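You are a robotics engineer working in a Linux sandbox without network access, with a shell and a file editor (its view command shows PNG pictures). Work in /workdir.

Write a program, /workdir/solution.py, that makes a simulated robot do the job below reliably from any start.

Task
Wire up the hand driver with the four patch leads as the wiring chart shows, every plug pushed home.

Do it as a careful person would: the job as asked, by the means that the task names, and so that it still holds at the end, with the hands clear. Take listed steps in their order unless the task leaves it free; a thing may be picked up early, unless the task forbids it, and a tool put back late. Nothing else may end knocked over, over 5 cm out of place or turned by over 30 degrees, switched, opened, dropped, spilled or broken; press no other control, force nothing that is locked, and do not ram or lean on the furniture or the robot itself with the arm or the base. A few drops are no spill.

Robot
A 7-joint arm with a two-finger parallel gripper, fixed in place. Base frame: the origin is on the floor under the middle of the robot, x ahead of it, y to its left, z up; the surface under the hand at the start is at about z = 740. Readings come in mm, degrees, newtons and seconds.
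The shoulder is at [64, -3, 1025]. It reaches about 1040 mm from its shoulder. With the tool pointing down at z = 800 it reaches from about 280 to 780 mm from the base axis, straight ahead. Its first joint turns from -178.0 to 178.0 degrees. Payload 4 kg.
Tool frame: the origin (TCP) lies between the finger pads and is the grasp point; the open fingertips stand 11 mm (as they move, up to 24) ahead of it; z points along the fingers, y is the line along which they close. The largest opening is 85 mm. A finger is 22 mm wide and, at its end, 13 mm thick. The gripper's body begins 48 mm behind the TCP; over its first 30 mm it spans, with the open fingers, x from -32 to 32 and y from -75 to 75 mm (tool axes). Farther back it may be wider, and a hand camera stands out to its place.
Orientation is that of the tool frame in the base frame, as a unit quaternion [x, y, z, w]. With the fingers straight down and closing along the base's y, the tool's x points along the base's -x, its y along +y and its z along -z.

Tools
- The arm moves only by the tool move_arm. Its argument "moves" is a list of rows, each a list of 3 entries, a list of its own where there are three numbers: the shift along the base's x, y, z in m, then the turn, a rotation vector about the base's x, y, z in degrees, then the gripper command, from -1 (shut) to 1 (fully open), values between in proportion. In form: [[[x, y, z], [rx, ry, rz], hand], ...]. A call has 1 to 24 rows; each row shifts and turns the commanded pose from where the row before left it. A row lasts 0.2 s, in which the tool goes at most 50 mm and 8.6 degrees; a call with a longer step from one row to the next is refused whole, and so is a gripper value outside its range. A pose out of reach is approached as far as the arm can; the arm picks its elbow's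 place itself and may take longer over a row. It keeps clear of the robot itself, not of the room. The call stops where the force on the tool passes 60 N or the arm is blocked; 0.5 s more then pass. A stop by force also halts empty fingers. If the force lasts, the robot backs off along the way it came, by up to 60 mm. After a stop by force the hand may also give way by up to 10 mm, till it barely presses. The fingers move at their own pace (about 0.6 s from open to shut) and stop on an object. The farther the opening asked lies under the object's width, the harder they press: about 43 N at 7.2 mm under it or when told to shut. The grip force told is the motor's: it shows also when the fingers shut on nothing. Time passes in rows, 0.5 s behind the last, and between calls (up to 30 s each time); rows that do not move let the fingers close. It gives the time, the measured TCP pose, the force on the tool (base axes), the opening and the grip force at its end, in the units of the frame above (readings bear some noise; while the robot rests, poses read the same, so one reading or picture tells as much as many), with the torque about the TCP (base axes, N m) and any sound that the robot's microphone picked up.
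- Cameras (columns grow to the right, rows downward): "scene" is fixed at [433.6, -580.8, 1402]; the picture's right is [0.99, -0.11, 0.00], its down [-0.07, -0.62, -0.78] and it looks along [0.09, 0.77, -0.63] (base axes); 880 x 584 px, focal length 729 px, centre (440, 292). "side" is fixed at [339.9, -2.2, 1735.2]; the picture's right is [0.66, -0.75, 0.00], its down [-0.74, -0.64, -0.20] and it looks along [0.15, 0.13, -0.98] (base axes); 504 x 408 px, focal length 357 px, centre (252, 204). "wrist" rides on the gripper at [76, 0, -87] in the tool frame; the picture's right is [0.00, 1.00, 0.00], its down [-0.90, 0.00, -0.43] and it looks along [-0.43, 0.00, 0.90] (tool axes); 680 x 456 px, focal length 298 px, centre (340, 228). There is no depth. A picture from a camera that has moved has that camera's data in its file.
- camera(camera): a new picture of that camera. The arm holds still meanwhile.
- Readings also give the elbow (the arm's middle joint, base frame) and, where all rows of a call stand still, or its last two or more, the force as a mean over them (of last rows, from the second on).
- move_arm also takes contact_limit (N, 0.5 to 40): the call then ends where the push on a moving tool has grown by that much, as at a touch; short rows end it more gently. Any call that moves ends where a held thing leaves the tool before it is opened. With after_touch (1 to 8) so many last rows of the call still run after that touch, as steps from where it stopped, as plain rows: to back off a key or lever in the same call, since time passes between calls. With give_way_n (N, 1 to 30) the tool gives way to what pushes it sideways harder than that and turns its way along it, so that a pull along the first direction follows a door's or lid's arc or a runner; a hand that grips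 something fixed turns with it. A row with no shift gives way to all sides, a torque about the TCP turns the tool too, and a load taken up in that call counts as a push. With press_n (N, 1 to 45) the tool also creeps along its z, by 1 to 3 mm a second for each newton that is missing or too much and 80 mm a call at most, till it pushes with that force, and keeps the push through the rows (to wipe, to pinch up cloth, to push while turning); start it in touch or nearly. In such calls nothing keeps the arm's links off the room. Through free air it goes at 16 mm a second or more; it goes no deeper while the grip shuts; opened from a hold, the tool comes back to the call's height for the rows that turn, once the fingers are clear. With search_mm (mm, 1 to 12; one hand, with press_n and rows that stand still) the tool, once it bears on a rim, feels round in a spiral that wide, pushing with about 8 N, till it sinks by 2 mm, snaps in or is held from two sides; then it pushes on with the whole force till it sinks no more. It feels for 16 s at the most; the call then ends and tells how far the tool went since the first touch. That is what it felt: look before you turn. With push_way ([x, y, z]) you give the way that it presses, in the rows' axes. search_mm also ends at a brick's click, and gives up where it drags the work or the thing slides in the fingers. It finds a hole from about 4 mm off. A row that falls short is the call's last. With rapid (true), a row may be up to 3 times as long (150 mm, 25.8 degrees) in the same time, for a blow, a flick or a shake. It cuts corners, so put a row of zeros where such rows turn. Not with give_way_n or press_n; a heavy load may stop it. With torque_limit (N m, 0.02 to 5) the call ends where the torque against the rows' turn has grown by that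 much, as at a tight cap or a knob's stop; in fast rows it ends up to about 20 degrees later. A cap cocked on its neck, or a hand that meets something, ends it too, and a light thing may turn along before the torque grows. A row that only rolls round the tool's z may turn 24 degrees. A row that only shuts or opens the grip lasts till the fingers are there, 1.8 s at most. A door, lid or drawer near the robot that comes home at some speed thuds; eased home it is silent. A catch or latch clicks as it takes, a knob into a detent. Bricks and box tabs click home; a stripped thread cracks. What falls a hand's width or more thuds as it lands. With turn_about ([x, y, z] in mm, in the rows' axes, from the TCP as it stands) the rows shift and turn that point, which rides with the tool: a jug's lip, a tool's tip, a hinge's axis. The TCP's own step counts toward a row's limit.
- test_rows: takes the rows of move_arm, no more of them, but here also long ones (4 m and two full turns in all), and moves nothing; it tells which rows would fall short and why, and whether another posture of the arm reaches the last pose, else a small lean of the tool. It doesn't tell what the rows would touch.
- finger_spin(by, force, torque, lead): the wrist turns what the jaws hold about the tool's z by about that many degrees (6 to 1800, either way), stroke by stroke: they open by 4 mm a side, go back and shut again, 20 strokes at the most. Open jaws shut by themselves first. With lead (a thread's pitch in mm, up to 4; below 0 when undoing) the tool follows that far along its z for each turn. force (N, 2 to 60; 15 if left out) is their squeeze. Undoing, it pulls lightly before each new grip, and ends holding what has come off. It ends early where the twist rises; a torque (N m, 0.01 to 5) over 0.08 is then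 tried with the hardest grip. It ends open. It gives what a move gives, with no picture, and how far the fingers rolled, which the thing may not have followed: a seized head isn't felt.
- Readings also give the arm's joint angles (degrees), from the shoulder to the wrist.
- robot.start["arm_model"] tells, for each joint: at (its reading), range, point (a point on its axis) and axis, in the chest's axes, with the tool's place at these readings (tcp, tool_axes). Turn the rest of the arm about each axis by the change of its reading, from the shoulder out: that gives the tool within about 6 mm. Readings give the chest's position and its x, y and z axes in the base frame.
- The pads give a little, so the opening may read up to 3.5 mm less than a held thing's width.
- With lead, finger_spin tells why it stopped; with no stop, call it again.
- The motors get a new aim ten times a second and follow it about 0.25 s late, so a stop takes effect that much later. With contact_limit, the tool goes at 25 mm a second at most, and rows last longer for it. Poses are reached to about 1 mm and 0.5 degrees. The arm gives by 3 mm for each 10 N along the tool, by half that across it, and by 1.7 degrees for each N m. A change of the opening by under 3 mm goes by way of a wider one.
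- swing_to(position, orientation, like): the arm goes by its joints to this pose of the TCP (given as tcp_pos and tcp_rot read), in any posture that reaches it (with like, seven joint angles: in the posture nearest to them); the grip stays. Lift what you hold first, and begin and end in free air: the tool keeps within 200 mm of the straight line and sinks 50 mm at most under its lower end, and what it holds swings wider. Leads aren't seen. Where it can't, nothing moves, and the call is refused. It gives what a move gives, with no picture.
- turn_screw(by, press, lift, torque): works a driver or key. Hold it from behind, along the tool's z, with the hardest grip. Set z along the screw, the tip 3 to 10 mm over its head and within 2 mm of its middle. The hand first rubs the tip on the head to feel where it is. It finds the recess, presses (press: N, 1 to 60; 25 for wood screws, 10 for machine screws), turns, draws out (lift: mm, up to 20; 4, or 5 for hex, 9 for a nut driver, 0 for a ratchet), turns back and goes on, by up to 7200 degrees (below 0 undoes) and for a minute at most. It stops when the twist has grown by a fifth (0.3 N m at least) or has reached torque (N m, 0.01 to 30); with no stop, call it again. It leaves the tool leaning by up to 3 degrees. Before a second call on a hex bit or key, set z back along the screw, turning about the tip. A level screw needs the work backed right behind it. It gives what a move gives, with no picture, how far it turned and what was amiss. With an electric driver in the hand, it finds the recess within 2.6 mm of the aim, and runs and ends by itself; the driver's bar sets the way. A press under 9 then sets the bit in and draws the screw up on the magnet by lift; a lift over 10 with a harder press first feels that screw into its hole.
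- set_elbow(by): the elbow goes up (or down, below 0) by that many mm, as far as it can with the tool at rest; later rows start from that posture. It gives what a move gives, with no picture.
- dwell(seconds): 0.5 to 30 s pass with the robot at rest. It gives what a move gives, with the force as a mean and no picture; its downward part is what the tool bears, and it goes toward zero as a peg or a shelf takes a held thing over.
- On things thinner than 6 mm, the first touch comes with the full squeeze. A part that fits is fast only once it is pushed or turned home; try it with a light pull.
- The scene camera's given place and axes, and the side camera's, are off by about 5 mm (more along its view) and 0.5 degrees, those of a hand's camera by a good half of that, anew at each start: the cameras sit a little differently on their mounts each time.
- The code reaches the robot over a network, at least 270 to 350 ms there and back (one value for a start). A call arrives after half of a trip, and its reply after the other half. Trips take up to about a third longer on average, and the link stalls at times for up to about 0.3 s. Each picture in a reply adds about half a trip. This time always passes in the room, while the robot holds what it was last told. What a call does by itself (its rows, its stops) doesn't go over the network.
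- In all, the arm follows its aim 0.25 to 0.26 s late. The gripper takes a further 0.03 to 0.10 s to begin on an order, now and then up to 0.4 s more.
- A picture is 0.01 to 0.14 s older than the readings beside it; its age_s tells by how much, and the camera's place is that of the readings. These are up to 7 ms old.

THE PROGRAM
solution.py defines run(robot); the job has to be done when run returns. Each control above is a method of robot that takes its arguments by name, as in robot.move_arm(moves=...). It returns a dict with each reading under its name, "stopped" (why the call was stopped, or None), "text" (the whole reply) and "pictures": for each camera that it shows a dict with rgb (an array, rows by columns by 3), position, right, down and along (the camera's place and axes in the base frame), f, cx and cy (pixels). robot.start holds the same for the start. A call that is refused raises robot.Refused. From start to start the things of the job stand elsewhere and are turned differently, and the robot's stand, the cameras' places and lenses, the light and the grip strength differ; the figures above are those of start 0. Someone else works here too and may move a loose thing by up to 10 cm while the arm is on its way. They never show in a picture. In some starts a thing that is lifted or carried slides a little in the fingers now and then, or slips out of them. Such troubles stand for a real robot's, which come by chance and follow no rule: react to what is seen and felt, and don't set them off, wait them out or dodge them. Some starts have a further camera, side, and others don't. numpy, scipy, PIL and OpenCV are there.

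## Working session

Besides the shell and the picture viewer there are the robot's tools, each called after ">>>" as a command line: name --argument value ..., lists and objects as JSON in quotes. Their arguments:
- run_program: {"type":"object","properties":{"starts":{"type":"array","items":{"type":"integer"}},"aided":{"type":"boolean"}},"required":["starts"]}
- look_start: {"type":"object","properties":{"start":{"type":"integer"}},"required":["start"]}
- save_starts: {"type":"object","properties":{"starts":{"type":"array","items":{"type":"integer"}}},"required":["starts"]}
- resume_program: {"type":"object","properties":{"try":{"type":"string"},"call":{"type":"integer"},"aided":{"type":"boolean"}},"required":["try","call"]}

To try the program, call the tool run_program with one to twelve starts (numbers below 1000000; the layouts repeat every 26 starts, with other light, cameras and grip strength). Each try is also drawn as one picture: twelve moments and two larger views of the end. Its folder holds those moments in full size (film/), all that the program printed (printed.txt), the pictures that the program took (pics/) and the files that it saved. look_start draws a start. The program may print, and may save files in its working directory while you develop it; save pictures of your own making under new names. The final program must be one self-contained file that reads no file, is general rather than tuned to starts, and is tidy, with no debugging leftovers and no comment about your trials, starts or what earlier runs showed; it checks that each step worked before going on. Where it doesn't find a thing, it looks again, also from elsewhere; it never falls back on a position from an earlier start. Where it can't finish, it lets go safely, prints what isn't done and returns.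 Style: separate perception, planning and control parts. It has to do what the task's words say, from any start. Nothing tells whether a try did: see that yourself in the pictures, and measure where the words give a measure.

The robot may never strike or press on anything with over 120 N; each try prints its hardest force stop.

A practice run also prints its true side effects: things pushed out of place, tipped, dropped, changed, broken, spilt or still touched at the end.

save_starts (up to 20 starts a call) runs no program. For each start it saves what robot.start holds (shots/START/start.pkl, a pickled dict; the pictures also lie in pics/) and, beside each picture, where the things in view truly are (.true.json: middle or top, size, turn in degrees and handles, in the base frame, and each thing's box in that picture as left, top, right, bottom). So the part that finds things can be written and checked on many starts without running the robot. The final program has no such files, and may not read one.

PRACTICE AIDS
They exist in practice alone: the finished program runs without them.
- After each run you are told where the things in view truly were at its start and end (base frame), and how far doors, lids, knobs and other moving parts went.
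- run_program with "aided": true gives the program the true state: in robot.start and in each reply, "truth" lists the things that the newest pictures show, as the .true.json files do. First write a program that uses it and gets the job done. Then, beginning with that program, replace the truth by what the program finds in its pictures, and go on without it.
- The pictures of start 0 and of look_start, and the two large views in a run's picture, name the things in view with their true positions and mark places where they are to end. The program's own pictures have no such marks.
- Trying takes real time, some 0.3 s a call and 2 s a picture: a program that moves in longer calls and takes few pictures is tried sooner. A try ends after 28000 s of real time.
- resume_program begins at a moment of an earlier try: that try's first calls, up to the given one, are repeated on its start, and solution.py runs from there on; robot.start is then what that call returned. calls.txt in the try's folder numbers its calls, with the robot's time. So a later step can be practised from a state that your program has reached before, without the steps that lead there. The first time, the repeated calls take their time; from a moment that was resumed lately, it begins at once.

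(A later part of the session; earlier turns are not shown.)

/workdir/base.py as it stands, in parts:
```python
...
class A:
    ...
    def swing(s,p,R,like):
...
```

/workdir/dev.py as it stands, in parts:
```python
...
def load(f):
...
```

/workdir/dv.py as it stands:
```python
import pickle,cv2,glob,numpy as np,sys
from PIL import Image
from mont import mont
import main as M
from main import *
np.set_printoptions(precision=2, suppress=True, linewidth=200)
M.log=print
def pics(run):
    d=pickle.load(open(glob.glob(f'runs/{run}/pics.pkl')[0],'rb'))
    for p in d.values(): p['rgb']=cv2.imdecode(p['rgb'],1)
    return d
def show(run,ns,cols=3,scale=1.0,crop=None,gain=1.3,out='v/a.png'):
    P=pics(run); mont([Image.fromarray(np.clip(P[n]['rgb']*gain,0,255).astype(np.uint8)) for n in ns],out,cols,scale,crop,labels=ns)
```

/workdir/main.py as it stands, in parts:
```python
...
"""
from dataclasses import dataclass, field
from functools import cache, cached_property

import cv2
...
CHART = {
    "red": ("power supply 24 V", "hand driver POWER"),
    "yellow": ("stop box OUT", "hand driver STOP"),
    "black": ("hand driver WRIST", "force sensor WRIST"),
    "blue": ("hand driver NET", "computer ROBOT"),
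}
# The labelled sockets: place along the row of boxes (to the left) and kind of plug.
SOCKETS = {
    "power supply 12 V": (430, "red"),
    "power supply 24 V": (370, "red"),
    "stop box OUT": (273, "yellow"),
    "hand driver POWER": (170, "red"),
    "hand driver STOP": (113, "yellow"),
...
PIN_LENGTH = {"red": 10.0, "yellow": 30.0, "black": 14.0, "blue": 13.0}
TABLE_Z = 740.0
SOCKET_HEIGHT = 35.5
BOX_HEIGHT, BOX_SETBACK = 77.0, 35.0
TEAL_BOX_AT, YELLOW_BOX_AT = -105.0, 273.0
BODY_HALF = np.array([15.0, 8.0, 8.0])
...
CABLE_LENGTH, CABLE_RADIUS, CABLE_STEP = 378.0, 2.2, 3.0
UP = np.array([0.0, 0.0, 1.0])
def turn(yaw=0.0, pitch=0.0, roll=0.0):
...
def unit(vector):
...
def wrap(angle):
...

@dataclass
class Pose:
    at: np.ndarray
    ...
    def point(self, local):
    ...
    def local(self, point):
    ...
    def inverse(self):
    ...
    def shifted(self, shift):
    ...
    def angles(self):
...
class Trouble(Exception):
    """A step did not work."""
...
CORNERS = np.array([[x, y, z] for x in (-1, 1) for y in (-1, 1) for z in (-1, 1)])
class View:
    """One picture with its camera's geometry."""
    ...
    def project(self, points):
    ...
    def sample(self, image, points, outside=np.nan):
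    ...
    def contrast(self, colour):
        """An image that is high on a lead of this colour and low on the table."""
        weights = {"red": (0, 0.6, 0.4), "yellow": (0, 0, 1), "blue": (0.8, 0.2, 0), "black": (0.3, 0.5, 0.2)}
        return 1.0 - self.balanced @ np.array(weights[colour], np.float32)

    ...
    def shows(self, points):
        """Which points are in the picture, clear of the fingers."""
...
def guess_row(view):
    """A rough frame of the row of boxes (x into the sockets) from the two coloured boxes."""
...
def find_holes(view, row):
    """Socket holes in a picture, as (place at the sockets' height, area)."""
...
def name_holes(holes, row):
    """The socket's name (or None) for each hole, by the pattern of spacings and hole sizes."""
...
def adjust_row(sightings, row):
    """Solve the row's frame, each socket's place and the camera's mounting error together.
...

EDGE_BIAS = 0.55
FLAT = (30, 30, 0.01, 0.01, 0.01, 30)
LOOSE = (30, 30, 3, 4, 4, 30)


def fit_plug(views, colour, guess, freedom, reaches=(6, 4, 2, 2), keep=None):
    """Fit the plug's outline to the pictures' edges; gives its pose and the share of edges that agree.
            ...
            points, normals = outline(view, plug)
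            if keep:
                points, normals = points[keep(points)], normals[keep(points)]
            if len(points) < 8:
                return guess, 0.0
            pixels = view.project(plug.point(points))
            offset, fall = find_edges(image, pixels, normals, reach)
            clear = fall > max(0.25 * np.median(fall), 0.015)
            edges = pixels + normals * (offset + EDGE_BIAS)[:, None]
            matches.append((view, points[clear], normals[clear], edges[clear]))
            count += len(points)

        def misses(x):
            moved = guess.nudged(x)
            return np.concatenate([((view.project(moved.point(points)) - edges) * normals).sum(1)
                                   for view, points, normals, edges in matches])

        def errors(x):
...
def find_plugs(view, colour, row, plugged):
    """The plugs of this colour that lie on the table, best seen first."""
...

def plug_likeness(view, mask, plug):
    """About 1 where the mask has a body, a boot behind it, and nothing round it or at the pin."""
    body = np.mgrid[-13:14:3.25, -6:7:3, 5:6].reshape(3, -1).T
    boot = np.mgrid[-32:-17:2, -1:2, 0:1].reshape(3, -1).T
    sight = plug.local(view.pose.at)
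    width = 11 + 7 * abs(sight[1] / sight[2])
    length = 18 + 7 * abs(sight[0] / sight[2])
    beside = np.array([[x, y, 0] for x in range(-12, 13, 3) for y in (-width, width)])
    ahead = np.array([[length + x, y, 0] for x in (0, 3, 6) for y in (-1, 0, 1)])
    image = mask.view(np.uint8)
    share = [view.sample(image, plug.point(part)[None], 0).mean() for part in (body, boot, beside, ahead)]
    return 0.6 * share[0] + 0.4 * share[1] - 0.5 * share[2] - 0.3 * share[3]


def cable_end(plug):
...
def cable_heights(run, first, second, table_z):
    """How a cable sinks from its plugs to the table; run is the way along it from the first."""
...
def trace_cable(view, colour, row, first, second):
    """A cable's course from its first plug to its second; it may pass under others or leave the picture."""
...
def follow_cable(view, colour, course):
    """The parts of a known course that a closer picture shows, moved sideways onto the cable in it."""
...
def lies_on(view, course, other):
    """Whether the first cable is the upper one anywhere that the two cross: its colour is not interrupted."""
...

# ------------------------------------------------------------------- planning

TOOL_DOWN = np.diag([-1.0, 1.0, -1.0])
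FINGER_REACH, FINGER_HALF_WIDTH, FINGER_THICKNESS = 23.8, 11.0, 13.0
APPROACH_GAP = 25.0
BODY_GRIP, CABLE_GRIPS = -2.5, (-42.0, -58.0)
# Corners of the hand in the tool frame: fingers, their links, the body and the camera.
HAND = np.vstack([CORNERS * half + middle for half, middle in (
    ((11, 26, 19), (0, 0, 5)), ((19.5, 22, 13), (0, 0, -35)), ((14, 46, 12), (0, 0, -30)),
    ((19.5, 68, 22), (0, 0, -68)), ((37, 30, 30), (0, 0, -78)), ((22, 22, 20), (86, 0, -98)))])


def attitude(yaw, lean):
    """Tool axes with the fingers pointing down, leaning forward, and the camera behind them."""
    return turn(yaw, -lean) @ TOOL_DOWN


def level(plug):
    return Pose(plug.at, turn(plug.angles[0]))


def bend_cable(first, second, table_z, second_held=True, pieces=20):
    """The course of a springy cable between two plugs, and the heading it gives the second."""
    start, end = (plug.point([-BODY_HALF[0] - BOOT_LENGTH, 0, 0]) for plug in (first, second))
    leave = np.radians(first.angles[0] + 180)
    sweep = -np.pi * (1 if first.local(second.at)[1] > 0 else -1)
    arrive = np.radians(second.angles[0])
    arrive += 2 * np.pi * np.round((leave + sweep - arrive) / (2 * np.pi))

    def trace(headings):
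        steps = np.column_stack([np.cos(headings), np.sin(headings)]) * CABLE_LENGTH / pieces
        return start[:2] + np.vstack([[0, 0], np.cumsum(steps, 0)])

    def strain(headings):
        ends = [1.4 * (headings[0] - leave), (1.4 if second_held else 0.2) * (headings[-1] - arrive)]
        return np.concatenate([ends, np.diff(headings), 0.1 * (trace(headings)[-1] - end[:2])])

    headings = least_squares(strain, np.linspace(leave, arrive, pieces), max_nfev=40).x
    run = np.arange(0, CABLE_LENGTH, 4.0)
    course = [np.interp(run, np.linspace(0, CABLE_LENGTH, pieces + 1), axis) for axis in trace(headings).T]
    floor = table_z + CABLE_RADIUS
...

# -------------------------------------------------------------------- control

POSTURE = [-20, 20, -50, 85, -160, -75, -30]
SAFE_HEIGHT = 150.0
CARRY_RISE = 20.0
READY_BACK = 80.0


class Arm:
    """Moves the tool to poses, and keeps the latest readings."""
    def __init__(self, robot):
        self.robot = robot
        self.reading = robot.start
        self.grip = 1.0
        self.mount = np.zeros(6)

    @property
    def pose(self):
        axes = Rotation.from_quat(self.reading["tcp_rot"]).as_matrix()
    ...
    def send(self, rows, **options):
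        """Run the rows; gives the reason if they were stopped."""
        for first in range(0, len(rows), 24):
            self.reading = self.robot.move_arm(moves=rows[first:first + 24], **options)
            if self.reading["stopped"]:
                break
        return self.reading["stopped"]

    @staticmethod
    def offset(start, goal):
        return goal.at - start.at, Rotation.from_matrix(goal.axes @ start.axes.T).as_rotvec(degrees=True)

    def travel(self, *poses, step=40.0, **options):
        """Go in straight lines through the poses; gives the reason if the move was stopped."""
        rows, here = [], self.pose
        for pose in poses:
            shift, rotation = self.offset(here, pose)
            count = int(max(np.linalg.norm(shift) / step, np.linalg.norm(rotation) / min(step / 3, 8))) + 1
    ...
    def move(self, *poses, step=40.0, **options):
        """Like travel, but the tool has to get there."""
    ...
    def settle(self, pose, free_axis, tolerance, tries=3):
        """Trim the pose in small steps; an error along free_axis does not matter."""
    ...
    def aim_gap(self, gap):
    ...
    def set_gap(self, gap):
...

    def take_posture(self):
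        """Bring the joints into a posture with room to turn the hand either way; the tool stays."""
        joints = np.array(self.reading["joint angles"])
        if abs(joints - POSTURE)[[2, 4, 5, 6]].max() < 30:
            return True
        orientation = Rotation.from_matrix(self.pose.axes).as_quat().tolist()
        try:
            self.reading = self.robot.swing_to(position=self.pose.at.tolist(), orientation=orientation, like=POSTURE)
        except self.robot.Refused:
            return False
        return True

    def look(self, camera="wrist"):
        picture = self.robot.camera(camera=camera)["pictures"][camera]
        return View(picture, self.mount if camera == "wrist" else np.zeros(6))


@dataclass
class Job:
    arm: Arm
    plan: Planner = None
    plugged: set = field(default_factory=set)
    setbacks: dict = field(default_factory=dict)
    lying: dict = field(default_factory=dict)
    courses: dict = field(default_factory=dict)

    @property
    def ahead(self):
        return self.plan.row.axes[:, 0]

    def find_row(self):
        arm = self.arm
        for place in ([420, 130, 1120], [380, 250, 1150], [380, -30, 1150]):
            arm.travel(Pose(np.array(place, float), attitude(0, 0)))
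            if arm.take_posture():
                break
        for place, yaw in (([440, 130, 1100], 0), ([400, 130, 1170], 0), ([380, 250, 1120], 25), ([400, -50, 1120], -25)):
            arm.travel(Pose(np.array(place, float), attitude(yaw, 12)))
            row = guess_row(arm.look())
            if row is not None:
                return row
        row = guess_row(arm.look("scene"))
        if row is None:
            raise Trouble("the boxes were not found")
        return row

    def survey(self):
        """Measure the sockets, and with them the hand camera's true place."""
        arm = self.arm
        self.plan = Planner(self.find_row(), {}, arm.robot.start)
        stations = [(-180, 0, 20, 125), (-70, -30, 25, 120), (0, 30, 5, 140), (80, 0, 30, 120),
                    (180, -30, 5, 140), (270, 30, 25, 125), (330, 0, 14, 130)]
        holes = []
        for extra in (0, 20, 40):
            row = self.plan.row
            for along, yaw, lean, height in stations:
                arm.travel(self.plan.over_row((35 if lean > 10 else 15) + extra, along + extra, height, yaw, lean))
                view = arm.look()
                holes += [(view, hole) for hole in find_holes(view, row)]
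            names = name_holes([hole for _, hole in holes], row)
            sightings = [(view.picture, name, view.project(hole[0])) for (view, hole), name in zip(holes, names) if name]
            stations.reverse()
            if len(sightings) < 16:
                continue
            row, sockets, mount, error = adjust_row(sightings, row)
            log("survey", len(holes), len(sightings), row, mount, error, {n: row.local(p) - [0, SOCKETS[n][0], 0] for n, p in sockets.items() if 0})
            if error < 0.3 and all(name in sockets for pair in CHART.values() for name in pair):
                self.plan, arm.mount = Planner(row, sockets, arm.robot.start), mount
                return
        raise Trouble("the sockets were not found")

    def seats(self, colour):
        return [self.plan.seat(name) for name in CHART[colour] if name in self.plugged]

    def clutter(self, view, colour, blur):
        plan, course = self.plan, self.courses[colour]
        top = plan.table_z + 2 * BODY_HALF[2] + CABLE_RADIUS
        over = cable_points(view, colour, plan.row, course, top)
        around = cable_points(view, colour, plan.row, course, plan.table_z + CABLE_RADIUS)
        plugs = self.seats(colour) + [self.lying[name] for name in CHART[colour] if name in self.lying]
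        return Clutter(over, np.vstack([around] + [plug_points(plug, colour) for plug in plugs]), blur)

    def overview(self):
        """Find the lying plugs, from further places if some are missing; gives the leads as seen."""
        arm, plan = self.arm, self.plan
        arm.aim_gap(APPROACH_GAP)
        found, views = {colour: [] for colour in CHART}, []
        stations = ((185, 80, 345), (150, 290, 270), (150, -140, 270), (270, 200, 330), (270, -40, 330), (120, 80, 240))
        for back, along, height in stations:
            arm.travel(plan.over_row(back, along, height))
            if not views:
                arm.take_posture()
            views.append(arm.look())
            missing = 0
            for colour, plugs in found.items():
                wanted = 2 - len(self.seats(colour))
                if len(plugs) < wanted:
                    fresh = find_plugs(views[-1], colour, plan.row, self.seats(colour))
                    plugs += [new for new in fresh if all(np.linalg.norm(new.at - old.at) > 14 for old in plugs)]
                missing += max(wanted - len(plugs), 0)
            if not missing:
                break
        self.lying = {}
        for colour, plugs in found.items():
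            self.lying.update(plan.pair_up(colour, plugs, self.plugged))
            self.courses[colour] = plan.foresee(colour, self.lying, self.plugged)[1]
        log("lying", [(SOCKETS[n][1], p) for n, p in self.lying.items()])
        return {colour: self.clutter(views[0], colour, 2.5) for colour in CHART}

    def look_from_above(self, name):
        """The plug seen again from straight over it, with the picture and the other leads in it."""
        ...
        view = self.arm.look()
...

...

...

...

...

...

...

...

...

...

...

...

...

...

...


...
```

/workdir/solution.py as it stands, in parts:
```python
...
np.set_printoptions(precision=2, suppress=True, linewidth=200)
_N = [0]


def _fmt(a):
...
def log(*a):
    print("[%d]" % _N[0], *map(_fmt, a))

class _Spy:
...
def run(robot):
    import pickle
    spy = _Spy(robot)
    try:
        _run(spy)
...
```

```bash
cd /workdir && python - <<'E'
s=open('main.py').read()
s=s.replace('''weights = {"red": (0, 0.6, 0.4), "yellow": (0, 0, 1), "blue": (0.8, 0.2, 0), "black": (0.3, 0.5, 0.2)}''',
'''weights = {"red": (-1, 0.6, 0.4), "yellow": (-0.5, -0.5, 1), "blue": (0.8, 0.2, -1), "black": (0.3, 0.5, 0.2)}''')
s=s.replace("EDGE_BIAS = 0.55\n","EDGE_INSET_PX, EDGE_INSET_MM = 0.2, 0.25\n")
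s=s.replace('''            edges = pixels + normals * (offset + EDGE_BIAS)[:, None]
''','''            inset = EDGE_INSET_PX + EDGE_INSET_MM * view.f / view.pose.local(plug.at)[2]
            edges = pixels + normals * (offset + inset)[:, None]
''')
s=s.replace("SOCKET_HEIGHT = 35.5\n","SOCKET_HEIGHT, PLUG_AXIS_HEIGHT = 35.2, 36.7\n")
s=s.replace('''def plug_likeness(''','''def find_seated(view, colour, seat):
    """The plug in or just before a socket, or None."""
    mask, ahead = view.mask(colour), seat.axes[:, 0]
    trials = [seat.shifted(-out * ahead) for out in range(0, int(PIN_LENGTH[colour]), 2)]
    plug = max(trials, key=lambda trial: rear_likeness(view, mask, trial))
    if rear_likeness(view, mask, plug) < 0.5:
        return None
    plug, agree = fit_plug([view], colour, plug, ALONG, reaches=(4, 3, 2), keep=lambda points: points[:, 0] < -5)
    return plug if agree > 0.4 else None


def rear_likeness(view, mask, plug):
    """About 1 where the mask has the back of a body that narrows into a boot."""
    solid = np.vstack([np.mgrid[-13:-4:2, -5:6:2, 8:9].reshape(3, -1).T, np.mgrid[-24:-16:1, -1:2, 0:1].reshape(3, -1).T])
    behind = np.array([[x, y, 0] for x in (-23, -21, -19.5) for y in (-8, -7, 7, 8)])
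    share = [view.sample(mask.view(np.uint8), plug.point(part)[None], 0).mean() for part in (solid, behind)]
    return share[0] - 0.6 * share[1]


def plug_likeness(''')
s=s.replace("LOOSE = (30, 30, 3, 4, 4, 30)\n","LOOSE = (30, 30, 3, 4, 4, 30)\nALONG = (10, 1, 0.01, 0.01, 0.01, 2)\n")

head=s[:s.index("# ------------------------------------------------------------------- planning")]
planning='''# ------------------------------------------------------------------- planning

TOOL_DOWN = np.diag([-1.0, 1.0, -1.0])
FINGER_REACH, FINGER_HALF_WIDTH, FINGER_THICKNESS = 23.8, 11.0, 13.0
APPROACH_GAP = 25.0
# Places along the plug for the fingers' middle, with their drawback: to push it in, or only to shift it.
PUSH_GRIPS = {-2.5: 0.0, -7.0: 0.2, 1.0: 0.4, -11.0: 0.6}
SHIFT_GRIPS = {-2.5: 0.0, 7.0: 0.3, 13.0: 0.8, -11.0: 0.3, -17.0: 0.8}
CABLE_GRIPS = (18, 30, 45, 60, 80, 100)
# Corners of the hand in the tool frame: fingers, their links, the body and the camera.
HAND = np.vstack([CORNERS * half + middle for half, middle in (
    ((11, 26, 19), (0, 0, 5)), ((19.5, 22, 13), (0, 0, -35)), ((14, 46, 12), (0, 0, -30)),
    ((19.5, 68, 22), (0, 0, -68)), ((37, 30, 30), (0, 0, -78)), ((22, 22, 20), (86, 0, -98)))])
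NOTHING = np.zeros((0, 3))


def attitude(yaw, lean):
    """Tool axes with the fingers pointing down, leaning forward, and the camera behind them."""
    return turn(yaw, -lean) @ TOOL_DOWN


def level(plug, along=0.0):
    """A level frame at this place along the plug."""
    return Pose(plug.point([along, 0, 0]), turn(plug.angles[0]))


def bend_cable(first, second, table_z, second_held=True, pieces=20):
    """The course of a springy cable between two plugs, and the heading it gives the second."""
    start, end = cable_end(first), cable_end(second)
    leave = np.radians(first.angles[0] + 180)
    sweep = -np.pi * (1 if first.local(second.at)[1] > 0 else -1)
    arrive = np.radians(second.angles[0])
    arrive += 2 * np.pi * np.round((leave + sweep - arrive) / (2 * np.pi))

    def trace(headings):
        steps = np.column_stack([np.cos(headings), np.sin(headings)]) * CABLE_LENGTH / pieces
        return start[:2] + np.vstack([[0, 0], np.cumsum(steps, 0)])

    def strain(headings):
        ends = [1.4 * (headings[0] - leave), (1.4 if second_held else 0.2) * (headings[-1] - arrive)]
        return np.concatenate([ends, np.diff(headings), 0.1 * (trace(headings)[-1] - end[:2])])

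    headings = least_squares(strain, np.linspace(leave, arrive, pieces), max_nfev=40).x
    run = np.arange(0, CABLE_LENGTH, CABLE_STEP)
    course = [np.interp(run, np.linspace(0, CABLE_LENGTH, pieces + 1), axis) for axis in trace(headings).T]
    return np.column_stack(course + [cable_heights(run, first, second, table_z)]), np.degrees(headings[-1])


def plug_points(plug, colour):
    body = np.mgrid[-15:16:5, -8:9:4, 8:9].reshape(3, -1).T
    ends = [[x, 0, 3] for x in np.arange(-24, BODY_HALF[0] + PIN_LENGTH[colour] + 1, 3)]
    return plug.point(np.vstack([body, ends]))


@dataclass
class Clutter:
    """Points of the cables and plugs that lie about, and how well their places are known."""
    cables: np.ndarray
    plugs: np.ndarray
    blur: float

    @classmethod
    def of(cls, course, plugs, blur):
        points = [plug_points(plug, SOCKETS[name][1]) for name, plug in plugs.items()]
        return cls(course, np.vstack([NOTHING] + points), blur)

    def __add__(self, other):
        return Clutter(np.vstack([self.cables, other.cables]), np.vstack([self.plugs, other.plugs]), self.blur)

    def nearness(self, points, frame, half_length, half_width):
        """From 0 to 1: whether any of the points is over this rectangle."""
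        outside = (abs(frame.local(points)[:, :2]) - [half_length, half_width]).max(1)
        return float(expit(-outside.min(initial=np.inf) / self.blur))

    def hindrance(self, frame, tips_z):
        """What it costs to bring the fingertips down to this height on both sides of a frame's x."""
        raised = self.cables[self.cables[:, 2] > tips_z]
        slot = APPROACH_GAP / 2 + 1
        outside = slot + FINGER_THICKNESS
        zones = ((8, self.plugs, outside), (5, self.cables, BODY_HALF[1]), (3, raised, slot),
                 (1, raised, outside), (0.4, self.cables, outside))
        return sum(cost * self.nearness(points, frame, FINGER_HALF_WIDTH + 2, width) for cost, points, width in zones)

    def over_front(self, plug, colour, along):
        """How far the plug has to be drawn back from under cables that cross it ahead of the fingers."""
        x, y, _ = level(plug).local(self.cables).T
        tip = BODY_HALF[0] + PIN_LENGTH[colour]
        crossing = x[(abs(y) < 6) & (x > along) & (x < tip + 2)]
        return tip + 8 - crossing.min() if len(crossing) else 0.0

    def push_costs(self, plug, colour, table_z):
        """The hindrance for each of the grips that serve to push the plug in."""
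        return np.array([self.hindrance(level(plug, along), table_z + 7) + bool(self.over_front(plug, colour, along))
                         for along in PUSH_GRIPS])


@dataclass
class Scene:
    """The leads as last seen: lying plugs by their socket, cables by colour, and which lead lies on which."""
    lying: dict
    courses: dict
    stacked: set


class Planner:
    """Chooses grips and the order of work, given the row of boxes and the arm's size."""

    def __init__(self, row, sockets, start):
        self.row, self.sockets = row, sockets
        self.table_z = row.at[2] - SOCKET_HEIGHT
        joints = np.array(start["arm_model"]["point"], float)
        self.shoulder = joints[1] + start["chest position"]
        self.hand_length = np.linalg.norm(joints[5] - start["arm_model"]["tcp"])
        stretch = np.linalg.norm(joints[3] - joints[1]) + np.linalg.norm(joints[5] - joints[3])
        self.reach = (0.36 * stretch, 0.97 * stretch)

    def seat(self, name):
        """The pose of a plug that is home in this socket."""
        return Pose(self.sockets[name] + self.row.axes @ [-BODY_HALF[0], 0, PLUG_AXIS_HEIGHT - SOCKET_HEIGHT], self.row.axes)

    def ends(self, colour, lying, plugged):
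        """A lead's plugs by socket, as far as their places are known."""
        known = [name for name in CHART[colour] if name in plugged or name in lying]
        return {name: self.seat(name) if name in plugged else lying[name] for name in known}

    def over_row(self, back, along, height, yaw=0.0, lean=0.0):
        place = self.row.point([-back, along, height - SOCKET_HEIGHT])
        return self.within_reach(Pose(place, attitude(self.row.angles[0] + yaw, lean)))

    def wrist(self, tool):
        return tool.point([0, 0, -self.hand_length]) - self.shoulder

    def reach_margin(self, tool):
        distance = np.linalg.norm(self.wrist(tool))
        return min(distance - self.reach[0], self.reach[1] - distance)

    def within_reach(self, tool):
        """The pose, moved level toward or away from the shoulder as far as the arm needs."""
        wrist = self.wrist(tool)
        distance = np.clip(np.linalg.norm(wrist), self.reach[0] + 15, self.reach[1] - 10)
        out = np.sqrt(max(distance ** 2 - wrist[2] ** 2, 0.0)) - np.hypot(*wrist[:2])
        return tool.shifted(out * unit(wrist * [1, 1, 0]))

    def box_margin(self, tool):
        """How far the hand stays from the boxes and the stop button."""
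        x, _, z = (self.row.local(tool.point(HAND)) + SOCKET_HEIGHT * UP).T
        return min(np.maximum(-x, z - BOX_HEIGHT).min(), np.maximum(10 - x, z - BOX_HEIGHT - 25).min())

    def grip(self, frame, lean, depth, facing=0.0):
        """The tool's pose for a grip across a level frame's x, with the fingertips this far under it."""
        axes = attitude(frame.angles[0] + facing, lean)
        tips = frame.at + (FINGER_HALF_WIDTH * abs(np.sin(np.radians(lean))) - depth) * UP
        return Pose(tips - FINGER_REACH * axes[:, 2], axes)

    def strain(self, tool):
        """Under 1 for a pose that the arm takes with ease and clear of the boxes."""
        wrist = self.wrist(tool)
        heading = np.degrees(np.arctan2(-tool.axes[0, 1], tool.axes[1, 1]) - np.arctan2(wrist[1], wrist[0]))
        margins = [self.reach_margin(tool) / 12, (self.box_margin(tool) - 1) / 3, (115 - abs(wrap(heading - 25))) / 8]
        return float(np.exp(-np.clip(margins, -5, 20)).sum())

    def lean_for(self, plug, name, along=-2.5):
        """The lean that suits both picking the plug up and pushing it in, or None."""
        frames = level(plug, along), level(self.seat(name), along)
        costs = {lean: max(self.strain(self.grip(frame, lean, 6)) for frame in frames) for lean in (5, 8, 12, 16, 20, 25)}
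        lean = min(costs, key=lambda lean: costs[lean] + abs(lean - 12) / 60)
        return lean if costs[lean] < 1 else None

    def push_grip(self, plug, name, clutter):
        """The best grip for fetching the plug as it lies: hindrance, place along the plug and lean."""
        costs = clutter.push_costs(plug, SOCKETS[name][1], self.table_z) + list(PUSH_GRIPS.values())
        for cost, along in sorted(zip(costs, PUSH_GRIPS)):
            lean = self.lean_for(plug, name, along)
            if lean is not None:
                return cost, along, lean
        return np.inf, None, None

    def top_view(self, plug):
        """A tool pose with the camera high and nearly straight over the plug."""
        return self.within_reach(Pose(plug.at + self.row.axes @ [58, 0, 130], attitude(self.row.angles[0], 0)))

    def pair_up(self, colour, plugs, plugged):
        """Which lying plug goes to which free socket, so that the lead is not crossed over itself."""
        free = [name for name in CHART[colour] if name not in plugged]
        plugs = plugs[:len(free)]
        if len(plugs) == 2:
            left = sum(plug.axes[:, 1] for plug in plugs) + 1.2 * self.row.axes[:, 1]
            plugs = sorted(plugs, key=lambda plug: -plug.at @ left)
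        elif plugs:
            free.sort(key=lambda name: np.linalg.norm(self.sockets[name] - plugs[0].at))
        return dict(zip(free, plugs))

    def foresee(self, colour, lying, done):
        """A lead's plugs, by socket, and its course, once those for the sockets in done are in."""
        ends = self.ends(colour, lying, done)
        if len(ends) < 2:
            return ends, NOTHING
        first, second = sorted(ends, key=lambda name: name not in done)
        swings = first in done and first in lying and second not in done
        course, heading = bend_cable(ends[first], ends[second], self.table_z, second_held=not swings)
        if swings:
            ends[second] = Pose(ends[second].at, turn(heading))
        return ends, course

    def next_socket(self, scene, plugged, setbacks):
        """The socket to serve next: upper leads first, and little cable laid over plugs still to be fetched."""
        @cache
        def lead(colour, fresh):
            if not fresh:
                ends = self.ends(colour, scene.lying, plugged)
                return ends, Clutter.of(scene.courses[colour], ends, 2.5)
            ends, course = self.foresee(colour, scene.lying, plugged | fresh)
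            return ends, Clutter.of(course, ends, 5.0)

        @cache
        def awkward(name, fresh):
            plug = lead(SOCKETS[name][1], fresh)[0][name]
            skew = wrap(plug.angles[0] - self.row.angles[0])
            return (skew / 70) ** 2 + (4 if self.lean_for(plug, name) is None else 0)

        @cache
        def hindered(name, fresh, other, other_fresh):
            colour = SOCKETS[name][1]
            costs = lead(other, other_fresh)[1].push_costs(lead(colour, fresh)[0][name], colour, self.table_z)
            loose = len(set(CHART[other]) - plugged - other_fresh)
            return costs + (loose if (other, colour) in scene.stacked else 0)

        def step_cost(name, done):
            fresh = {colour: done & set(names) for colour, names in CHART.items()}
            own = SOCKETS[name][1]
            costs = sum(hindered(name, fresh[own], other, fresh[other]) for other in CHART if other != own)
            cost = awkward(name, fresh[own]) + (costs + list(PUSH_GRIPS.values())).min()
            return cost if done else cost + 1.5 * setbacks[name]

        @cache
        def best(done):
            options = [(step_cost(name, done) + best(done | {name})[0], name) for name in scene.lying if name not in done]
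            return min(options, default=(0.0, None))

        log("plan", best(frozenset()), [(name, step_cost(name, frozenset())) for name in scene.lying], scene.stacked)
        return best(frozenset())[1]

    def shift_grips(self, plug, course):
        """Places to take hold of a lead for shifting its plug: frame, depth of the fingertips, drawback."""
        grips = [(level(plug, along), 3.0, drawback) for along, drawback in SHIFT_GRIPS.items()]
        for index in (int(run / CABLE_STEP) for run in CABLE_GRIPS):
            if index + 3 < len(course):
                x, y, _ = course[index - 3] - course[index + 3]
                place = np.append(course[index, :2], self.table_z + CABLE_RADIUS)
                grips.append((Pose(place, turn(np.degrees(np.arctan2(y, x)))), 1.2, 2 + index / 20))
        return grips

    def shift_for(self, plug, name, course, clutter, partner):
        """How to slide a plug that is covered or out of the way to a better place: the tool's two poses."""
        colour = SOCKETS[name][1]
        clutter = Clutter(clutter.cables, clutter.plugs, 2.0)
        wary = Clutter(clutter.cables, clutter.plugs, 5.0)
        holds = []
        for frame, depth, drawback in self.shift_grips(plug, course):
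            tips_z = frame.at[2] - depth + 1
            for facing in (0, 180):
                tools = [(self.grip(frame, lean, depth, facing), lean) for lean in (-20, -10, 0, 10, 18)]
                tool, _ = min(tools, key=lambda item: 5 * self.strain(item[0]) + abs(item[1] - 5) / 40)
                if self.strain(tool) < 1.5:
                    holds.append((drawback + clutter.hindrance(frame, tips_z) + facing / 180, frame, tips_z, tool))
        options = []
        skew = wrap(self.row.angles[0] - plug.angles[0])
        for cost, frame, tips_z, tool in sorted(holds, key=lambda item: item[0])[:4]:
            on_body = frame.at[2] > self.table_z + 2 * CABLE_RADIUS
            turns = (0, skew / 2, np.clip(skew, -100, 100)) if on_body else (0,)
            bearings = range(0, 360, 30) if on_body else range(120, 241, 20)
            for way, bearing, yaw in product((0, 20, 35, 50, 75), bearings, turns):
                def moved(pose, share=1.0):
                    change = Pose(share * way * turn(bearing)[:, 0], turn(share * yaw))
                    return frame @ change @ frame.inverse() @ pose

                spot = moved(plug)
                if (way or yaw) and (partner is None or np.linalg.norm(partner.at - spot.at) < 0.8 * CABLE_LENGTH):
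                    sweep = max(clutter.hindrance(moved(frame, share), tips_z) for share in (0.25, 0.5, 0.75, 1))
                    left = wary.push_costs(spot, colour, self.table_z).min() + (wrap(skew - yaw) / 70) ** 2
                    options.append((cost + sweep + left + way / 50, spot, tool, moved(tool)))
        rated = [(cost + (6 if self.lean_for(spot, name) is None else 0), tool, goal)
                 for cost, spot, tool, goal in options if self.strain(goal) < 1.5]
        if not rated:
            raise Trouble("the plug lies where the hand cannot get at it")
        return min(rated, key=lambda item: item[0])[1:]


'''
control=s[s.index("# -------------------------------------------------------------------- control"):s.index("@dataclass\nclass Job:")]
control=control.replace('''POSTURE = [-20, 20, -50, 85, -160, -75, -30]
''','''POSTURE = [-20, 20, -50, 85, -160, -75, -30]
POSTURE_WRIST_OVER = [-20, 20, -50, 85, 20, 75, 150]
''').replace('''READY_BACK = 80.0
''','''READY_BACK = 80.0
SNAG_FORCE = 4.0
''')
control=control.replace('''        self.mount = np.zeros(6)

''','''        self.mount = np.zeros(6)
        self.sounds = []

''',1)
control=control.replace('''            self.reading = self.robot.move_arm(moves=rows[first:first + 24], **options)
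''','''            self.reading = self.robot.move_arm(moves=rows[first:first + 24], **options)
            self.sounds.append(str(self.reading.get("heard", "")))
''')
control=control.replace('''    @staticmethod
    def offset''','''    def heard(self, sound):
        """Whether this sound came since it was last asked for."""
        heard = any(sound in item for item in self.sounds)
        self.sounds = [item.replace(sound, "") for item in self.sounds if item]
        return heard

    @staticmethod
    def offset''')
old=control[control.index("    def take_posture(self):"):control.index("    def look(self")]
control=control.replace(old,'''    def swing(self, like):
        orientation = Rotation.from_matrix(self.pose.axes).as_quat().tolist()
        try:
            self.reading = self.robot.swing_to(position=self.pose.at.tolist(), orientation=orientation, like=like)
        except self.robot.Refused as refusal:
            log("refused", refusal)
            return False
        return True

    def take_posture(self):
        """Bring the joints into a posture with room to turn the hand either way; the tool stays."""
        if abs(np.array(self.reading["joint angles"]) - POSTURE)[[2, 4, 5, 6]].max() < 20:
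            return True
        return self.swing(POSTURE) or (self.swing(POSTURE_WRIST_OVER) and self.swing(POSTURE))

''')
job='''class Job:
    """Carries out the wiring, one plug at a time."""

    def __init__(self, robot):
        self.arm = Arm(robot)
        self.plan = None
        self.plugged = set()
        self.setbacks = Counter()
        self.fumbles = Counter()

    @property
    def ahead(self):
        return self.plan.row.axes[:, 0]

    def ready_arm(self):
        for place in ([420, 130, 1120], [480, 130, 1150], [380, 250, 1150], [380, -30, 1150]):
            self.arm.travel(Pose(np.array(place, float), attitude(0, 0)))
            if self.arm.take_posture():
                return

    def find_row(self):
        arm = self.arm
        self.ready_arm()
        for place, yaw in (([440, 130, 1100], 0), ([400, 130, 1170], 0), ([380, 250, 1120], 25), ([400, -50, 1120], -25)):
            arm.travel(Pose(np.array(place, float), attitude(yaw, 12)))
            row = guess_row(arm.look())
            if row is not None:
                return row
        row = guess_row(arm.look("scene"))
        if row is None:
            raise Trouble("the boxes were not found")
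        return row

    def survey(self):
        """Measure the sockets, and with them the hand camera's true place."""
        arm = self.arm
        rough = Planner(self.find_row(), {}, arm.robot.start)
        stations = [(-180, 0, 20, 125), (-70, -30, 25, 120), (0, 30, 5, 140), (80, 0, 30, 120),
                    (180, -30, 5, 140), (270, 30, 25, 125), (330, 0, 14, 130)]
        holes = []
        for extra in (0, 20, 40):
            for along, yaw, lean, height in stations:
                arm.travel(rough.over_row((35 if lean > 10 else 15) + extra, along + extra, height, yaw, lean))
                view = arm.look()
                holes += [(view, hole) for hole in find_holes(view, rough.row)]
            names = name_holes([hole for _, hole in holes], rough.row)
            sightings = [(view.picture, name, view.project(hole[0])) for (view, hole), name in zip(holes, names) if name]
            stations.reverse()
            if len(sightings) < 16:
                continue
            row, sockets, mount, error = adjust_row(sightings, rough.row)
            log("survey", len(holes), len(sightings), row, mount, error)
            if error < 0.3 and WANTED <= set(sockets):
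                self.plan, arm.mount = Planner(row, sockets, arm.robot.start), mount
                return
        raise Trouble("the sockets were not found")

    def seats(self, colour):
        return [self.plan.seat(name) for name in CHART[colour] if name in self.plugged]

    def overview(self):
        """Find the lying plugs, from further places if some are missing, and trace the cables."""
        arm, plan = self.arm, self.plan
        arm.aim_gap(APPROACH_GAP)
        found, views = {colour: [] for colour in CHART}, []
        stations = ((185, 80, 345), (150, 290, 270), (150, -140, 270), (270, 200, 330), (270, -40, 330), (120, 80, 240))
        for back, along, height in stations:
            arm.travel(plan.over_row(back, along, height))
            if not views and not arm.take_posture():
                self.ready_arm()
                arm.travel(plan.over_row(back, along, height))
            views.append(arm.look())
            missing = 0
            for colour, plugs in found.items():
                wanted = 2 - len(self.seats(colour))
                if len(plugs) < wanted:
                    fresh = find_plugs(views[-1], colour, plan.row, self.seats(colour))
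                    plugs += [new for new in fresh if all(np.linalg.norm(new.at - old.at) > 14 for old in plugs)]
                missing += max(wanted - len(plugs), 0)
            if not missing:
                break
        scene = Scene({}, {}, set())
        for colour, plugs in found.items():
            scene.lying.update(plan.pair_up(colour, plugs, self.plugged))
            ends, model = plan.foresee(colour, scene.lying, self.plugged)
            view = max(views, key=lambda view: view.shows(model).sum())
            scene.courses[colour] = trace_cable(view, colour, plan.row, *ends.values()) if len(ends) == 2 else NOTHING
        traced = [colour for colour in CHART if len(scene.courses[colour]) > 2]
        scene.stacked = {(upper, lower) for upper, lower in permutations(traced, 2)
                         if lies_on(views[0], scene.courses[upper], scene.courses[lower])}
        log("lying", len(views), [(SOCKETS[n][1], p) for n, p in scene.lying.items()])
        return scene

    def look_from_above(self, name, scene):
        """The plug seen again from straight over it, with the picture, its cable, and all else around."""
        colour, plug = SOCKETS[name][1], scene.lying[name]
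        self.arm.move(self.plan.top_view(plug))
        view = self.arm.look()
        near = [seen for seen in find_plugs(view, colour, self.plan.row, self.seats(colour))
                if np.linalg.norm(seen.at - plug.at) < 12]
        if not near:
            raise Trouble("the plug is no longer where it was seen")
        own = scene.courses[colour][::1 if name == CHART[colour][0] else -1]
        clutter = Clutter(NOTHING, NOTHING, 1.0)
        for other in CHART:
            course = own[int(130 / CABLE_STEP):] if other == colour else scene.courses[other]
            if len(course) > 2:
                course = np.vstack([follow_cable(view, other, course), course[~view.shows(course)]])
            ends = self.plan.ends(other, scene.lying, self.plugged)
            clutter += Clutter.of(course, {key: pose for key, pose in ends.items() if key != name}, 1.0)
        return near[0], view, own, clutter

    def measure_lying(self, views, colour, plug):
        """The plug's pose: flat on the table unless the pictures show that it rests on something."""
        flat, flat_agree = fit_plug(views, colour, plug, FLAT, reaches=(4, 3, 2))
        loose, loose_agree = fit_plug(views, colour, flat, LOOSE, reaches=(4, 3, 2, 2))
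        change = flat.inverse() @ loose
        log("flat", flat, flat_agree, "loose", change, loose_agree)
        if max(flat_agree, loose_agree) < 0.55:
            raise Trouble("the plug is no longer where it was seen")
        return loose if change.at[2] > 1.2 and loose_agree > flat_agree + 0.05 else flat

    def hover_over(self, tool):
        self.arm.move(self.plan.within_reach(tool.shifted(115 * UP)), tool.shifted(42 * UP), step=25)

    def take_hold(self, tool):
        """Come down gently to this pose and shut the fingers."""
        arm = self.arm
        arm.settle(Pose(tool.at + (arm.pose.at - tool.at) * UP, tool.axes), UP, 1.5, tries=2)
        if not arm.travel(tool.shifted(5 * UP), step=5, contact_limit=4):
            arm.travel(tool, step=2, contact_limit=4)
        if arm.pose.at[2] > tool.at[2] + 3.5:
            raise Trouble("the fingers met something on the way down")
        arm.set_gap(0)

    def held_pose(self, plug):
        """The plug's pose in the tool frame, once the fingers have squared it up."""
        if not self.arm.holds_plug:
            raise Trouble("the fingers did not close on the plug alone")
        held = self.arm.pose.inverse() @ plug
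        pitch = (Pose(np.zeros(3), TOOL_DOWN) @ held).angles[1]
        log("held", held.at, pitch)
        return Pose(held.at * [1, 0, 1], TOOL_DOWN @ turn(0, pitch))

    def pick(self, colour, plug, view, clutter, along, lean):
        """Grip the plug and free it from cables that lie on it; gives its pose in the tool frame."""
        arm, plan = self.arm, self.plan
        depth = 3.0 if clutter.hindrance(level(plug, along), np.inf) > 0.15 else 6.0
        self.hover_over(plan.grip(level(plug, along), lean, depth))
        plug = self.measure_lying([view, arm.look()], colour, plug)
        self.take_hold(plan.grip(level(plug, along), lean, depth))
        held = self.held_pose(plug)
        back = clutter.over_front(plug, colour, along)
        log("depth", depth, "back", back)
        if back:
            self.carry(arm.pose.shifted(UP - back * level(plug).axes[:, 0]), step=5)
        return held

    def carry(self, *poses, step=20.0):
        self.arm.move(*poses, step=step, contact_limit=SNAG_FORCE)
        if not self.arm.holds_plug:
            raise Trouble("the plug has slipped out of the fingers")

    def check_hold(self, colour, held):
        """The plug's pose in the tool frame, corrected if the picture shows that it has slid."""
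        view = self.arm.look()
        expected = self.arm.pose @ held
        clear = lambda points: (abs(points[:, 1]) < 6) | ((points[:, 0] < -12) & (points[:, 2] < -4))
        seen, agree = fit_plug([view], colour, expected, (3, 0.7, 3, 0.1, 5, 0.1), keep=clear)
        log("in hand", colour, held.at, (Pose(np.zeros(3), TOOL_DOWN) @ held).angles[1], expected.inverse() @ seen, agree)
        return held

    def push_home(self, home, search):
        """Press the plug in, feeling for the hole, and try it with a light pull."""
        arm, ahead = self.arm, self.ahead
        arm.heard("snap")
        arm.send([arm.row()] * 8, press_n=22, search_mm=search, push_way=ahead.tolist())
        snapped = arm.heard("snap")
        log("pressed", arm.pose.at - home.at, snapped, arm.reading.get("the tool went since the first touch"), arm.reading["stopped"][:70] if arm.reading["stopped"] else "")
        if not snapped and (home.at - arm.pose.at) @ ahead < 7:
            arm.send([arm.row()] * 8, press_n=32, push_way=ahead.tolist())
            snapped = arm.heard("snap")
            log("pressed again", arm.pose.at - home.at, snapped)
        if (home.at - arm.pose.at) @ ahead > (6 if snapped else 2.5) or not arm.holds_plug:
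            return False
        pushed = arm.pose.at
        arm.send([arm.row(-1.0 * ahead)] * 3 + [arm.row()] * 3)
        pull, give = arm.force @ ahead, (pushed - arm.pose.at) @ ahead
        arm.send([arm.row(2.0 * ahead)] * 3 + [arm.row()] * 2)
        log("pull", pull, give, "then", arm.force, arm.pose.at - pushed)
        return give < 1.0 and (snapped or pull > 2)

    def insert(self, name, held):
        arm, plan, ahead = self.arm, self.plan, self.ahead
        colour, seat = SOCKETS[name][1], plan.seat(name)
        ready = (seat @ held.inverse()).shifted(-READY_BACK * ahead + 3 * UP)
        lifted = arm.pose.shifted((ready.at[2] + CARRY_RISE - arm.pose.at[2]) * UP - 6 * ahead)
        room = -plan.row.local((arm.pose @ held).at)[0]
        self.carry(lifted, lifted.shifted(-max(70 - room, 0) * ahead), ready.shifted(CARRY_RISE * UP), ready)
        for search in (3, 4, 5):
            held = self.check_hold(colour, held)
            home = seat @ held.inverse()
            near = home.shifted(-(PIN_LENGTH[colour] + 3) * ahead)
            self.carry(near.shifted(-3 * ahead), near, step=5)
            arm.settle(near, ahead, 0.5)
            log("near", arm.pose.at - near.at)
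            if self.push_home(home, search):
                self.let_go()
                self.plugged.add(name)
                return
            arm.move(arm.pose.shifted(((near.at - arm.pose.at) @ ahead - 3) * ahead), step=3)
            self.carry(ready)
        raise Trouble("the plug did not go in")

    def let_go(self):
        """Open the fingers and rise clear of the leads and the boxes."""
        arm = self.arm
        arm.set_gap(APPROACH_GAP)
        here = arm.pose
        rise = max(self.plan.table_z + SAFE_HEIGHT - here.at[2], 0)
        first = here.shifted(min(rise, 30) * UP - 4 * self.ahead)
        arm.travel(first, self.plan.within_reach(here.shifted(rise * UP - 25 * self.ahead)), step=15)

    def shift_plug(self, name, plug, course, clutter, scene):
        """Slide a plug that cannot be fetched as it lies to a clear place."""
        ends = self.plan.ends(SOCKETS[name][1], scene.lying, self.plugged)
        partner = next((pose for key, pose in ends.items() if key != name), None)
        tool, goal = self.plan.shift_for(plug, name, course, clutter, partner)
        log("shift", plug, "grip", plug.local(tool.at), (plug.inverse() @ tool).angles, "by", goal.at - tool.at, goal.angles[0] - tool.angles[0])
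        self.hover_over(tool)
        self.take_hold(tool)
        self.arm.travel(self.arm.pose.shifted(UP), goal.shifted(UP), step=5, contact_limit=3)
        self.let_go()

    def serve(self, name, scene):
        plug, view, course, clutter = self.look_from_above(name, scene)
        hindrance, along, lean = self.plan.push_grip(plug, name, clutter)
        log("serve", name, plug, "along", along, "lean", lean, "hindrance", hindrance)
        if hindrance > 5.5 - 2 * self.fumbles[name]:
            self.fumbles[name] = 0
            self.setbacks[name] += 0.2
            self.shift_plug(name, plug, course, clutter, scene)
            return
        self.fumbles[name] += 1
        held = self.pick(SOCKETS[name][1], plug, view, clutter, along, lean)
        self.fumbles[name] = 0
        self.insert(name, held)

    def recover(self):
        """Lay down a plug that is still in the hand, then let go and rise."""
        arm, plan = self.arm, self.plan
        if arm.grip == -1 and arm.gap > 2 and arm.pose.at[2] > plan.table_z + 36:
            here = arm.pose
            back = here.shifted(-max(100 + plan.row.local(here.at)[0], 0) * self.ahead)
            arm.travel(back, step=5)
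            down = arm.pose.shifted((plan.table_z + FINGER_REACH + 2 - arm.pose.at[2]) * UP)
            arm.travel(down, step=4, contact_limit=4)
        self.let_go()

    def inspect(self):
        """Look at every plug that was put in; push loose ones home, and forget those that are gone."""
        arm, plan = self.arm, self.plan
        view = None
        for name in sorted(self.plugged, key=lambda name: SOCKETS[name][0]):
            seat = plan.seat(name)
            if view is None or abs(seat.local(view.pose.at)[1]) > 45:
                arm.travel(plan.within_reach(plan.top_view(seat).shifted(seat.axes @ [0, 25, 0])))
                view = arm.look()
            plug = find_seated(view, SOCKETS[name][1], seat)
            log("inspect", name, plug and seat.inverse() @ plug)
            if plug is None:
                self.plugged.remove(name)
            elif seat.local(plug.at)[0] < -2:
                self.plugged.remove(name)
                tool = plan.grip(level(plug, -2.5), 12, 6.0)
                self.hover_over(tool)
                self.take_hold(tool)
                if not self.push_home(seat @ self.held_pose(plug).inverse(), 2):
                    raise Trouble(f"the plug in {name} is loose")
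                self.let_go()
                self.plugged.add(name)

    def wire(self):
        for _ in range(45):
            name = None
            try:
                if self.arm.heard("pop") or self.plugged == WANTED:
                    self.inspect()
                    if self.plugged == WANTED:
                        return
                scene = self.overview()
                name = self.plan.next_socket(scene, self.plugged, self.setbacks)
                if name is None:
                    return
                self.serve(name, scene)
            except Trouble as trouble:
                log("TROUBLE", name, trouble)
                self.setbacks[name] += 1
                self.recover()


def run(robot):
    job = Job(robot)
    job.survey()
    job.wire()
    job.arm.travel(job.plan.over_row(185, 80, 300))
    print("Not plugged in:", sorted(WANTED - job.plugged))
'''
s=head+planning+control+job
s=s.replace("from dataclasses import dataclass, field\nfrom functools import cache, cached_property\n","from collections import Counter\nfrom dataclasses import dataclass\nfrom functools import cache, cached_property\nfrom itertools import permutations, product\n")
s=s.replace("# The labelled sockets:","WANTED = {name for pair in CHART.values() for name in pair}\n# The labelled sockets:")
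open('main.py','w').write(s)
d=open('dbg.py').read()
d=d.replace('''    print("[%d]" % _N[0], *map(_fmt, a))''','''    print("[%d]" % _N[0], *map(_fmt, a), file=_LOG[0], flush=True)''').replace("_N = [0]\n","_N = [0]\n_LOG = [None]\n").replace("    spy = _Spy(robot)\n","    _LOG[0] = open('log.txt', 'w')\n    spy = _Spy(robot)\n")
open('dbg.py','w').write(d)
E
python -m pyflakes main.py 2>/dev/null | grep -v "'log'"; cat > t11.py <<'E'
# offline: replay overview + top view through the new planner
from dv import *
import re,time,pickle
M.log=lambda *a: print(*[x if not isinstance(x,Pose) else (x.at.round(1),x.angles.round(1)) for x in a]) if a[0] not in('lying',) else None
f=lambda t:np.array(t.split(),float)
run=sys.argv[1]; P=pics(run); st=int(run.split('start')[1])%26
txt=open(f'runs/{run}/printed.txt').read()
m=re.search(r'survey \d+ \d+ <\[(.*?)\] \[(.*?)\]> \[(.*?)\]',txt)
row=Pose(f(m[1]),turn(f(m[2])[0])); mount=f(m[3])
start=pickle.load(open(f'shots/{st}/start.pkl','rb'))
class R: pass
R.start=start
for n in map(int,sys.argv[2:]):
    job=Job(R); job.plan=Planner(row,{k:row.point([0,SOCKETS[k][0],0]) for k in SOCKETS},start)
    name=None
    for m in re.finditer(r'\[(\d+)\] (serve (.*?) <|pull)',txt):
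        if int(m[1])>n:
            nxt=m[3]; break
        if m[3]: name=m[3]
        else: job.plugged.add(name)
    q=[n]*6
    job.arm.travel=job.arm.move=lambda *a,**k:None; job.arm.take_posture=lambda:True
    job.arm.look=lambda:View(P[q[0]],mount)
    t=time.time(); sc=job.overview(); t1=time.time(); nm=job.plan.next_socket(sc,job.plugged,job.setbacks); t2=time.time()
    q[0]=n+2
    plug,view,course,cl=job.look_from_above(nxt,sc)
    print(n,nxt,'grip',job.plan.push_grip(plug,nxt,cl),cl.push_costs(plug,SOCKETS[nxt][1],job.plan.table_z))
    t3=time.time()
    tool,goal=job.plan.shift_for(plug,nxt,course,cl,None)
    print('  shift',plug.local(tool.at),goal.at-tool.at,goal.angles[0]-tool.angles[0],'times %.1f %.1f %.1f'%(t1-t,t2-t1,time.time()-t3))
E
python t11.py 007_start21 44 104; python t11.py 007_start3 20 87 133 275
```

```text
plan (np.float64(3.978330603395557), 'computer ROBOT') [('power supply 24 V', np.float64(0.001455398098145179)), ('hand driver POWER', np.float64(0.05022915920319636)), ('stop box OUT', np.float64(1.0235720134564679)), ('hand driver STOP', np.float64(2.1194051145198873)), ('force sensor WRIST', np.float64(2.00003827249511)), ('hand driver NET', np.float64(0.14831230247965432)), ('computer ROBOT', np.float64(0.14576061310822416))] {('yellow', 'black'), ('black', 'yellow')}
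44 hand driver NET grip (np.float64(8.130482137602674e-28), -2.5, 12) [0. 0. 0. 0.]
  shift [-2.5 -0.  20.8] [0. 0. 0.] -27.068803677786292 times 1.8 0.3 3.1
plan (np.float64(5.758093988270398), 'stop box OUT') [('power supply 24 V', np.float64(0.4694004532310309)), ('stop box OUT', np.float64(1.124566130623531)), ('hand driver STOP', np.float64(7.346132467040344)), ('computer ROBOT', np.float64(0.33562311754499907))] {('yellow', 'black'), ('red', 'yellow'), ('black', 'yellow'), ('black', 'blue')}
104 hand driver STOP grip (np.float64(7.723253301561436), 1.0, 12) [8.51 9.12 7.32 9.32]
  shift [-93.74  26.74  16.8 ] [-13.81  32.16   0.  ] 0.0 times 1.0 0.1 1.1
plan (np.float64(5.562421261251561), 'hand driver POWER') [('power supply 24 V', np.float64(0.19521590640181563)), ('hand driver POWER', np.float64(0.3990836246379132)), ('stop box OUT', np.float64(2.008109571833195)), ('hand driver STOP', np.float64(2.779947034930985)), ('hand driver WRIST', np.float64(4.646867976982891)), ('force sensor WRIST', np.float64(4.060205999781023)), ('hand driver NET', np.float64(0.01966266606491186)), ('computer ROBOT', np.float64(0.014955894915662784))] {('yellow', 'black'), ('red', 'black'), ('red', 'yellow')}
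20 hand driver WRIST grip (np.float64(0.01838604794324296), -2.5, 12) [0.02 0.01 0.02 0.  ]
  shift [-11.   -0.   20.8] [-0. -0.  0.] 19.85180761550825 times 1.5 0.4 3.0
plan (np.float64(15.994066186443082), 'hand driver POWER') [('power supply 24 V', np.float64(0.6374403711789967)), ('hand driver POWER', np.float64(6.105999673185074)), ('stop box OUT', np.float64(2.158370327867978)), ('hand driver STOP', np.float64(4.3073808908214195)), ('hand driver NET', np.float64(5.824846940699556)), ('computer ROBOT', np.float64(0.008952980051727738))] {('yellow', 'black'), ('red', 'black'), ('black', 'yellow'), ('red', 'yellow')}
87 hand driver STOP grip (np.float64(1.448395460213495), -2.5, 12) [1.45 2.09 1.14 3.8 ]
  shift [ 8.87 -0.   22.35] [ 4.08 22.21  0.  ] 315.1950342243649 times 1.2 0.3 4.0
plan (np.float64(10.47828543578478), 'hand driver STOP') [('power supply 24 V', np.float64(0.7417527912787366)), ('hand driver POWER', np.float64(6.077542065542486)), ('hand driver STOP', np.float64(0.8644557357387683)), ('hand driver NET', np.float64(3.7028341564301632)), ('computer ROBOT', np.float64(0.01875664155692767))] {('yellow', 'black'), ('red', 'black')}
133 hand driver STOP grip (np.float64(0.0360527521605296), -2.5, 12) [0.04 0.33 0.01 1.  ]
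  shift [-0.35 -0.   23.03] [  2.52 -24.71   0.  ] 46.07370184112452 times 1.1 0.2 3.4
plan (np.float64(1.7327349043851226), 'power supply 24 V') [('power supply 24 V', np.float64(0.3817290888944641)), ('hand driver STOP', np.float64(2.3510058146793593))] {('black', 'blue'), ('red', 'yellow')}
275 hand driver STOP grip (np.float64(1.0000008581434439), -2.5, 12) [1. 1. 1. 1.]
  shift [-2.5 -0.  20.8] [0. 0. 0.] 41.04654281637207 times 0.7 0.0 3.3
```

```bash
cd /workdir && cat >> t11.py <<'E'
    if len(sys.argv)==3:
        c=Clutter(cl.cables,cl.plugs,2.0)
        for fr,d,dr in job.plan.shift_grips(plug,course): print(plug.local(fr.at),dr,c.hindrance(fr,fr.at[2]-d+1))
        L=level(plug).local(cl.cables); print(L[np.hypot(L[:,0],L[:,1])<40][::2])
E
python t11.py 007_start21 104 | tail -32
```

```text
plan (np.float64(5.758093988270398), 'stop box OUT') [('power supply 24 V', np.float64(0.4694004532310309)), ('stop box OUT', np.float64(1.124566130623531)), ('hand driver STOP', np.float64(7.346132467040344)), ('computer ROBOT', np.float64(0.33562311754499907))] {('black', 'blue'), ('black', 'yellow'), ('yellow', 'black'), ('red', 'yellow')}
104 hand driver STOP grip (np.float64(7.723253301561436), 1.0, 12) [8.51 9.12 7.32 9.32]
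  shift [-93.74  26.74  16.8 ] [-13.81  32.16   0.  ] 0.0 times 1.6 0.2 2.2
[-2.5 -0.   0. ] 0.0 7.58108456833508
[7. 0. 0.] 0.3 4.8702040475559585
[13. -0.  0.] 0.8 3.768617478187618
[-11.   0.  -0.] 0.3 8.774672191669964
[-17.   0.  -0.] 0.8 9.10354585625326
[-41.7    3.17  -5.8 ] 2.3 9.186713113637785
[-53.5    4.26  -5.8 ] 2.5 9.218496218191655
[-67.84   6.47  -5.8 ] 2.75 8.962612127417291
[-80.11  15.    -5.8 ] 3.0 2.792520208604128
[-93.74  26.74  -5.8 ] 3.3 0.0005186174813782492
[-107.24   42.78   -5.8 ] 3.65 0.0026635833776300103
[[ 27.04 -28.57  19.58]
 [ 22.33 -25.96  16.96]
 [ 17.74 -23.24  14.23]
 [ 13.2  -20.49  11.46]
 [  8.5  -17.97   8.73]
 [  4.   -15.01   6.09]
 [ -0.72 -12.2    3.63]
 [ -5.96 -10.29   1.38]
 [-10.89  -7.6   -0.62]
 [-15.99  -5.14  -2.34]
 [-21.19  -2.58  -3.73]
 [-26.08   0.59  -4.77]
 [-31.59   2.85  -5.45]
 [-37.34   4.51  -5.77]]
```

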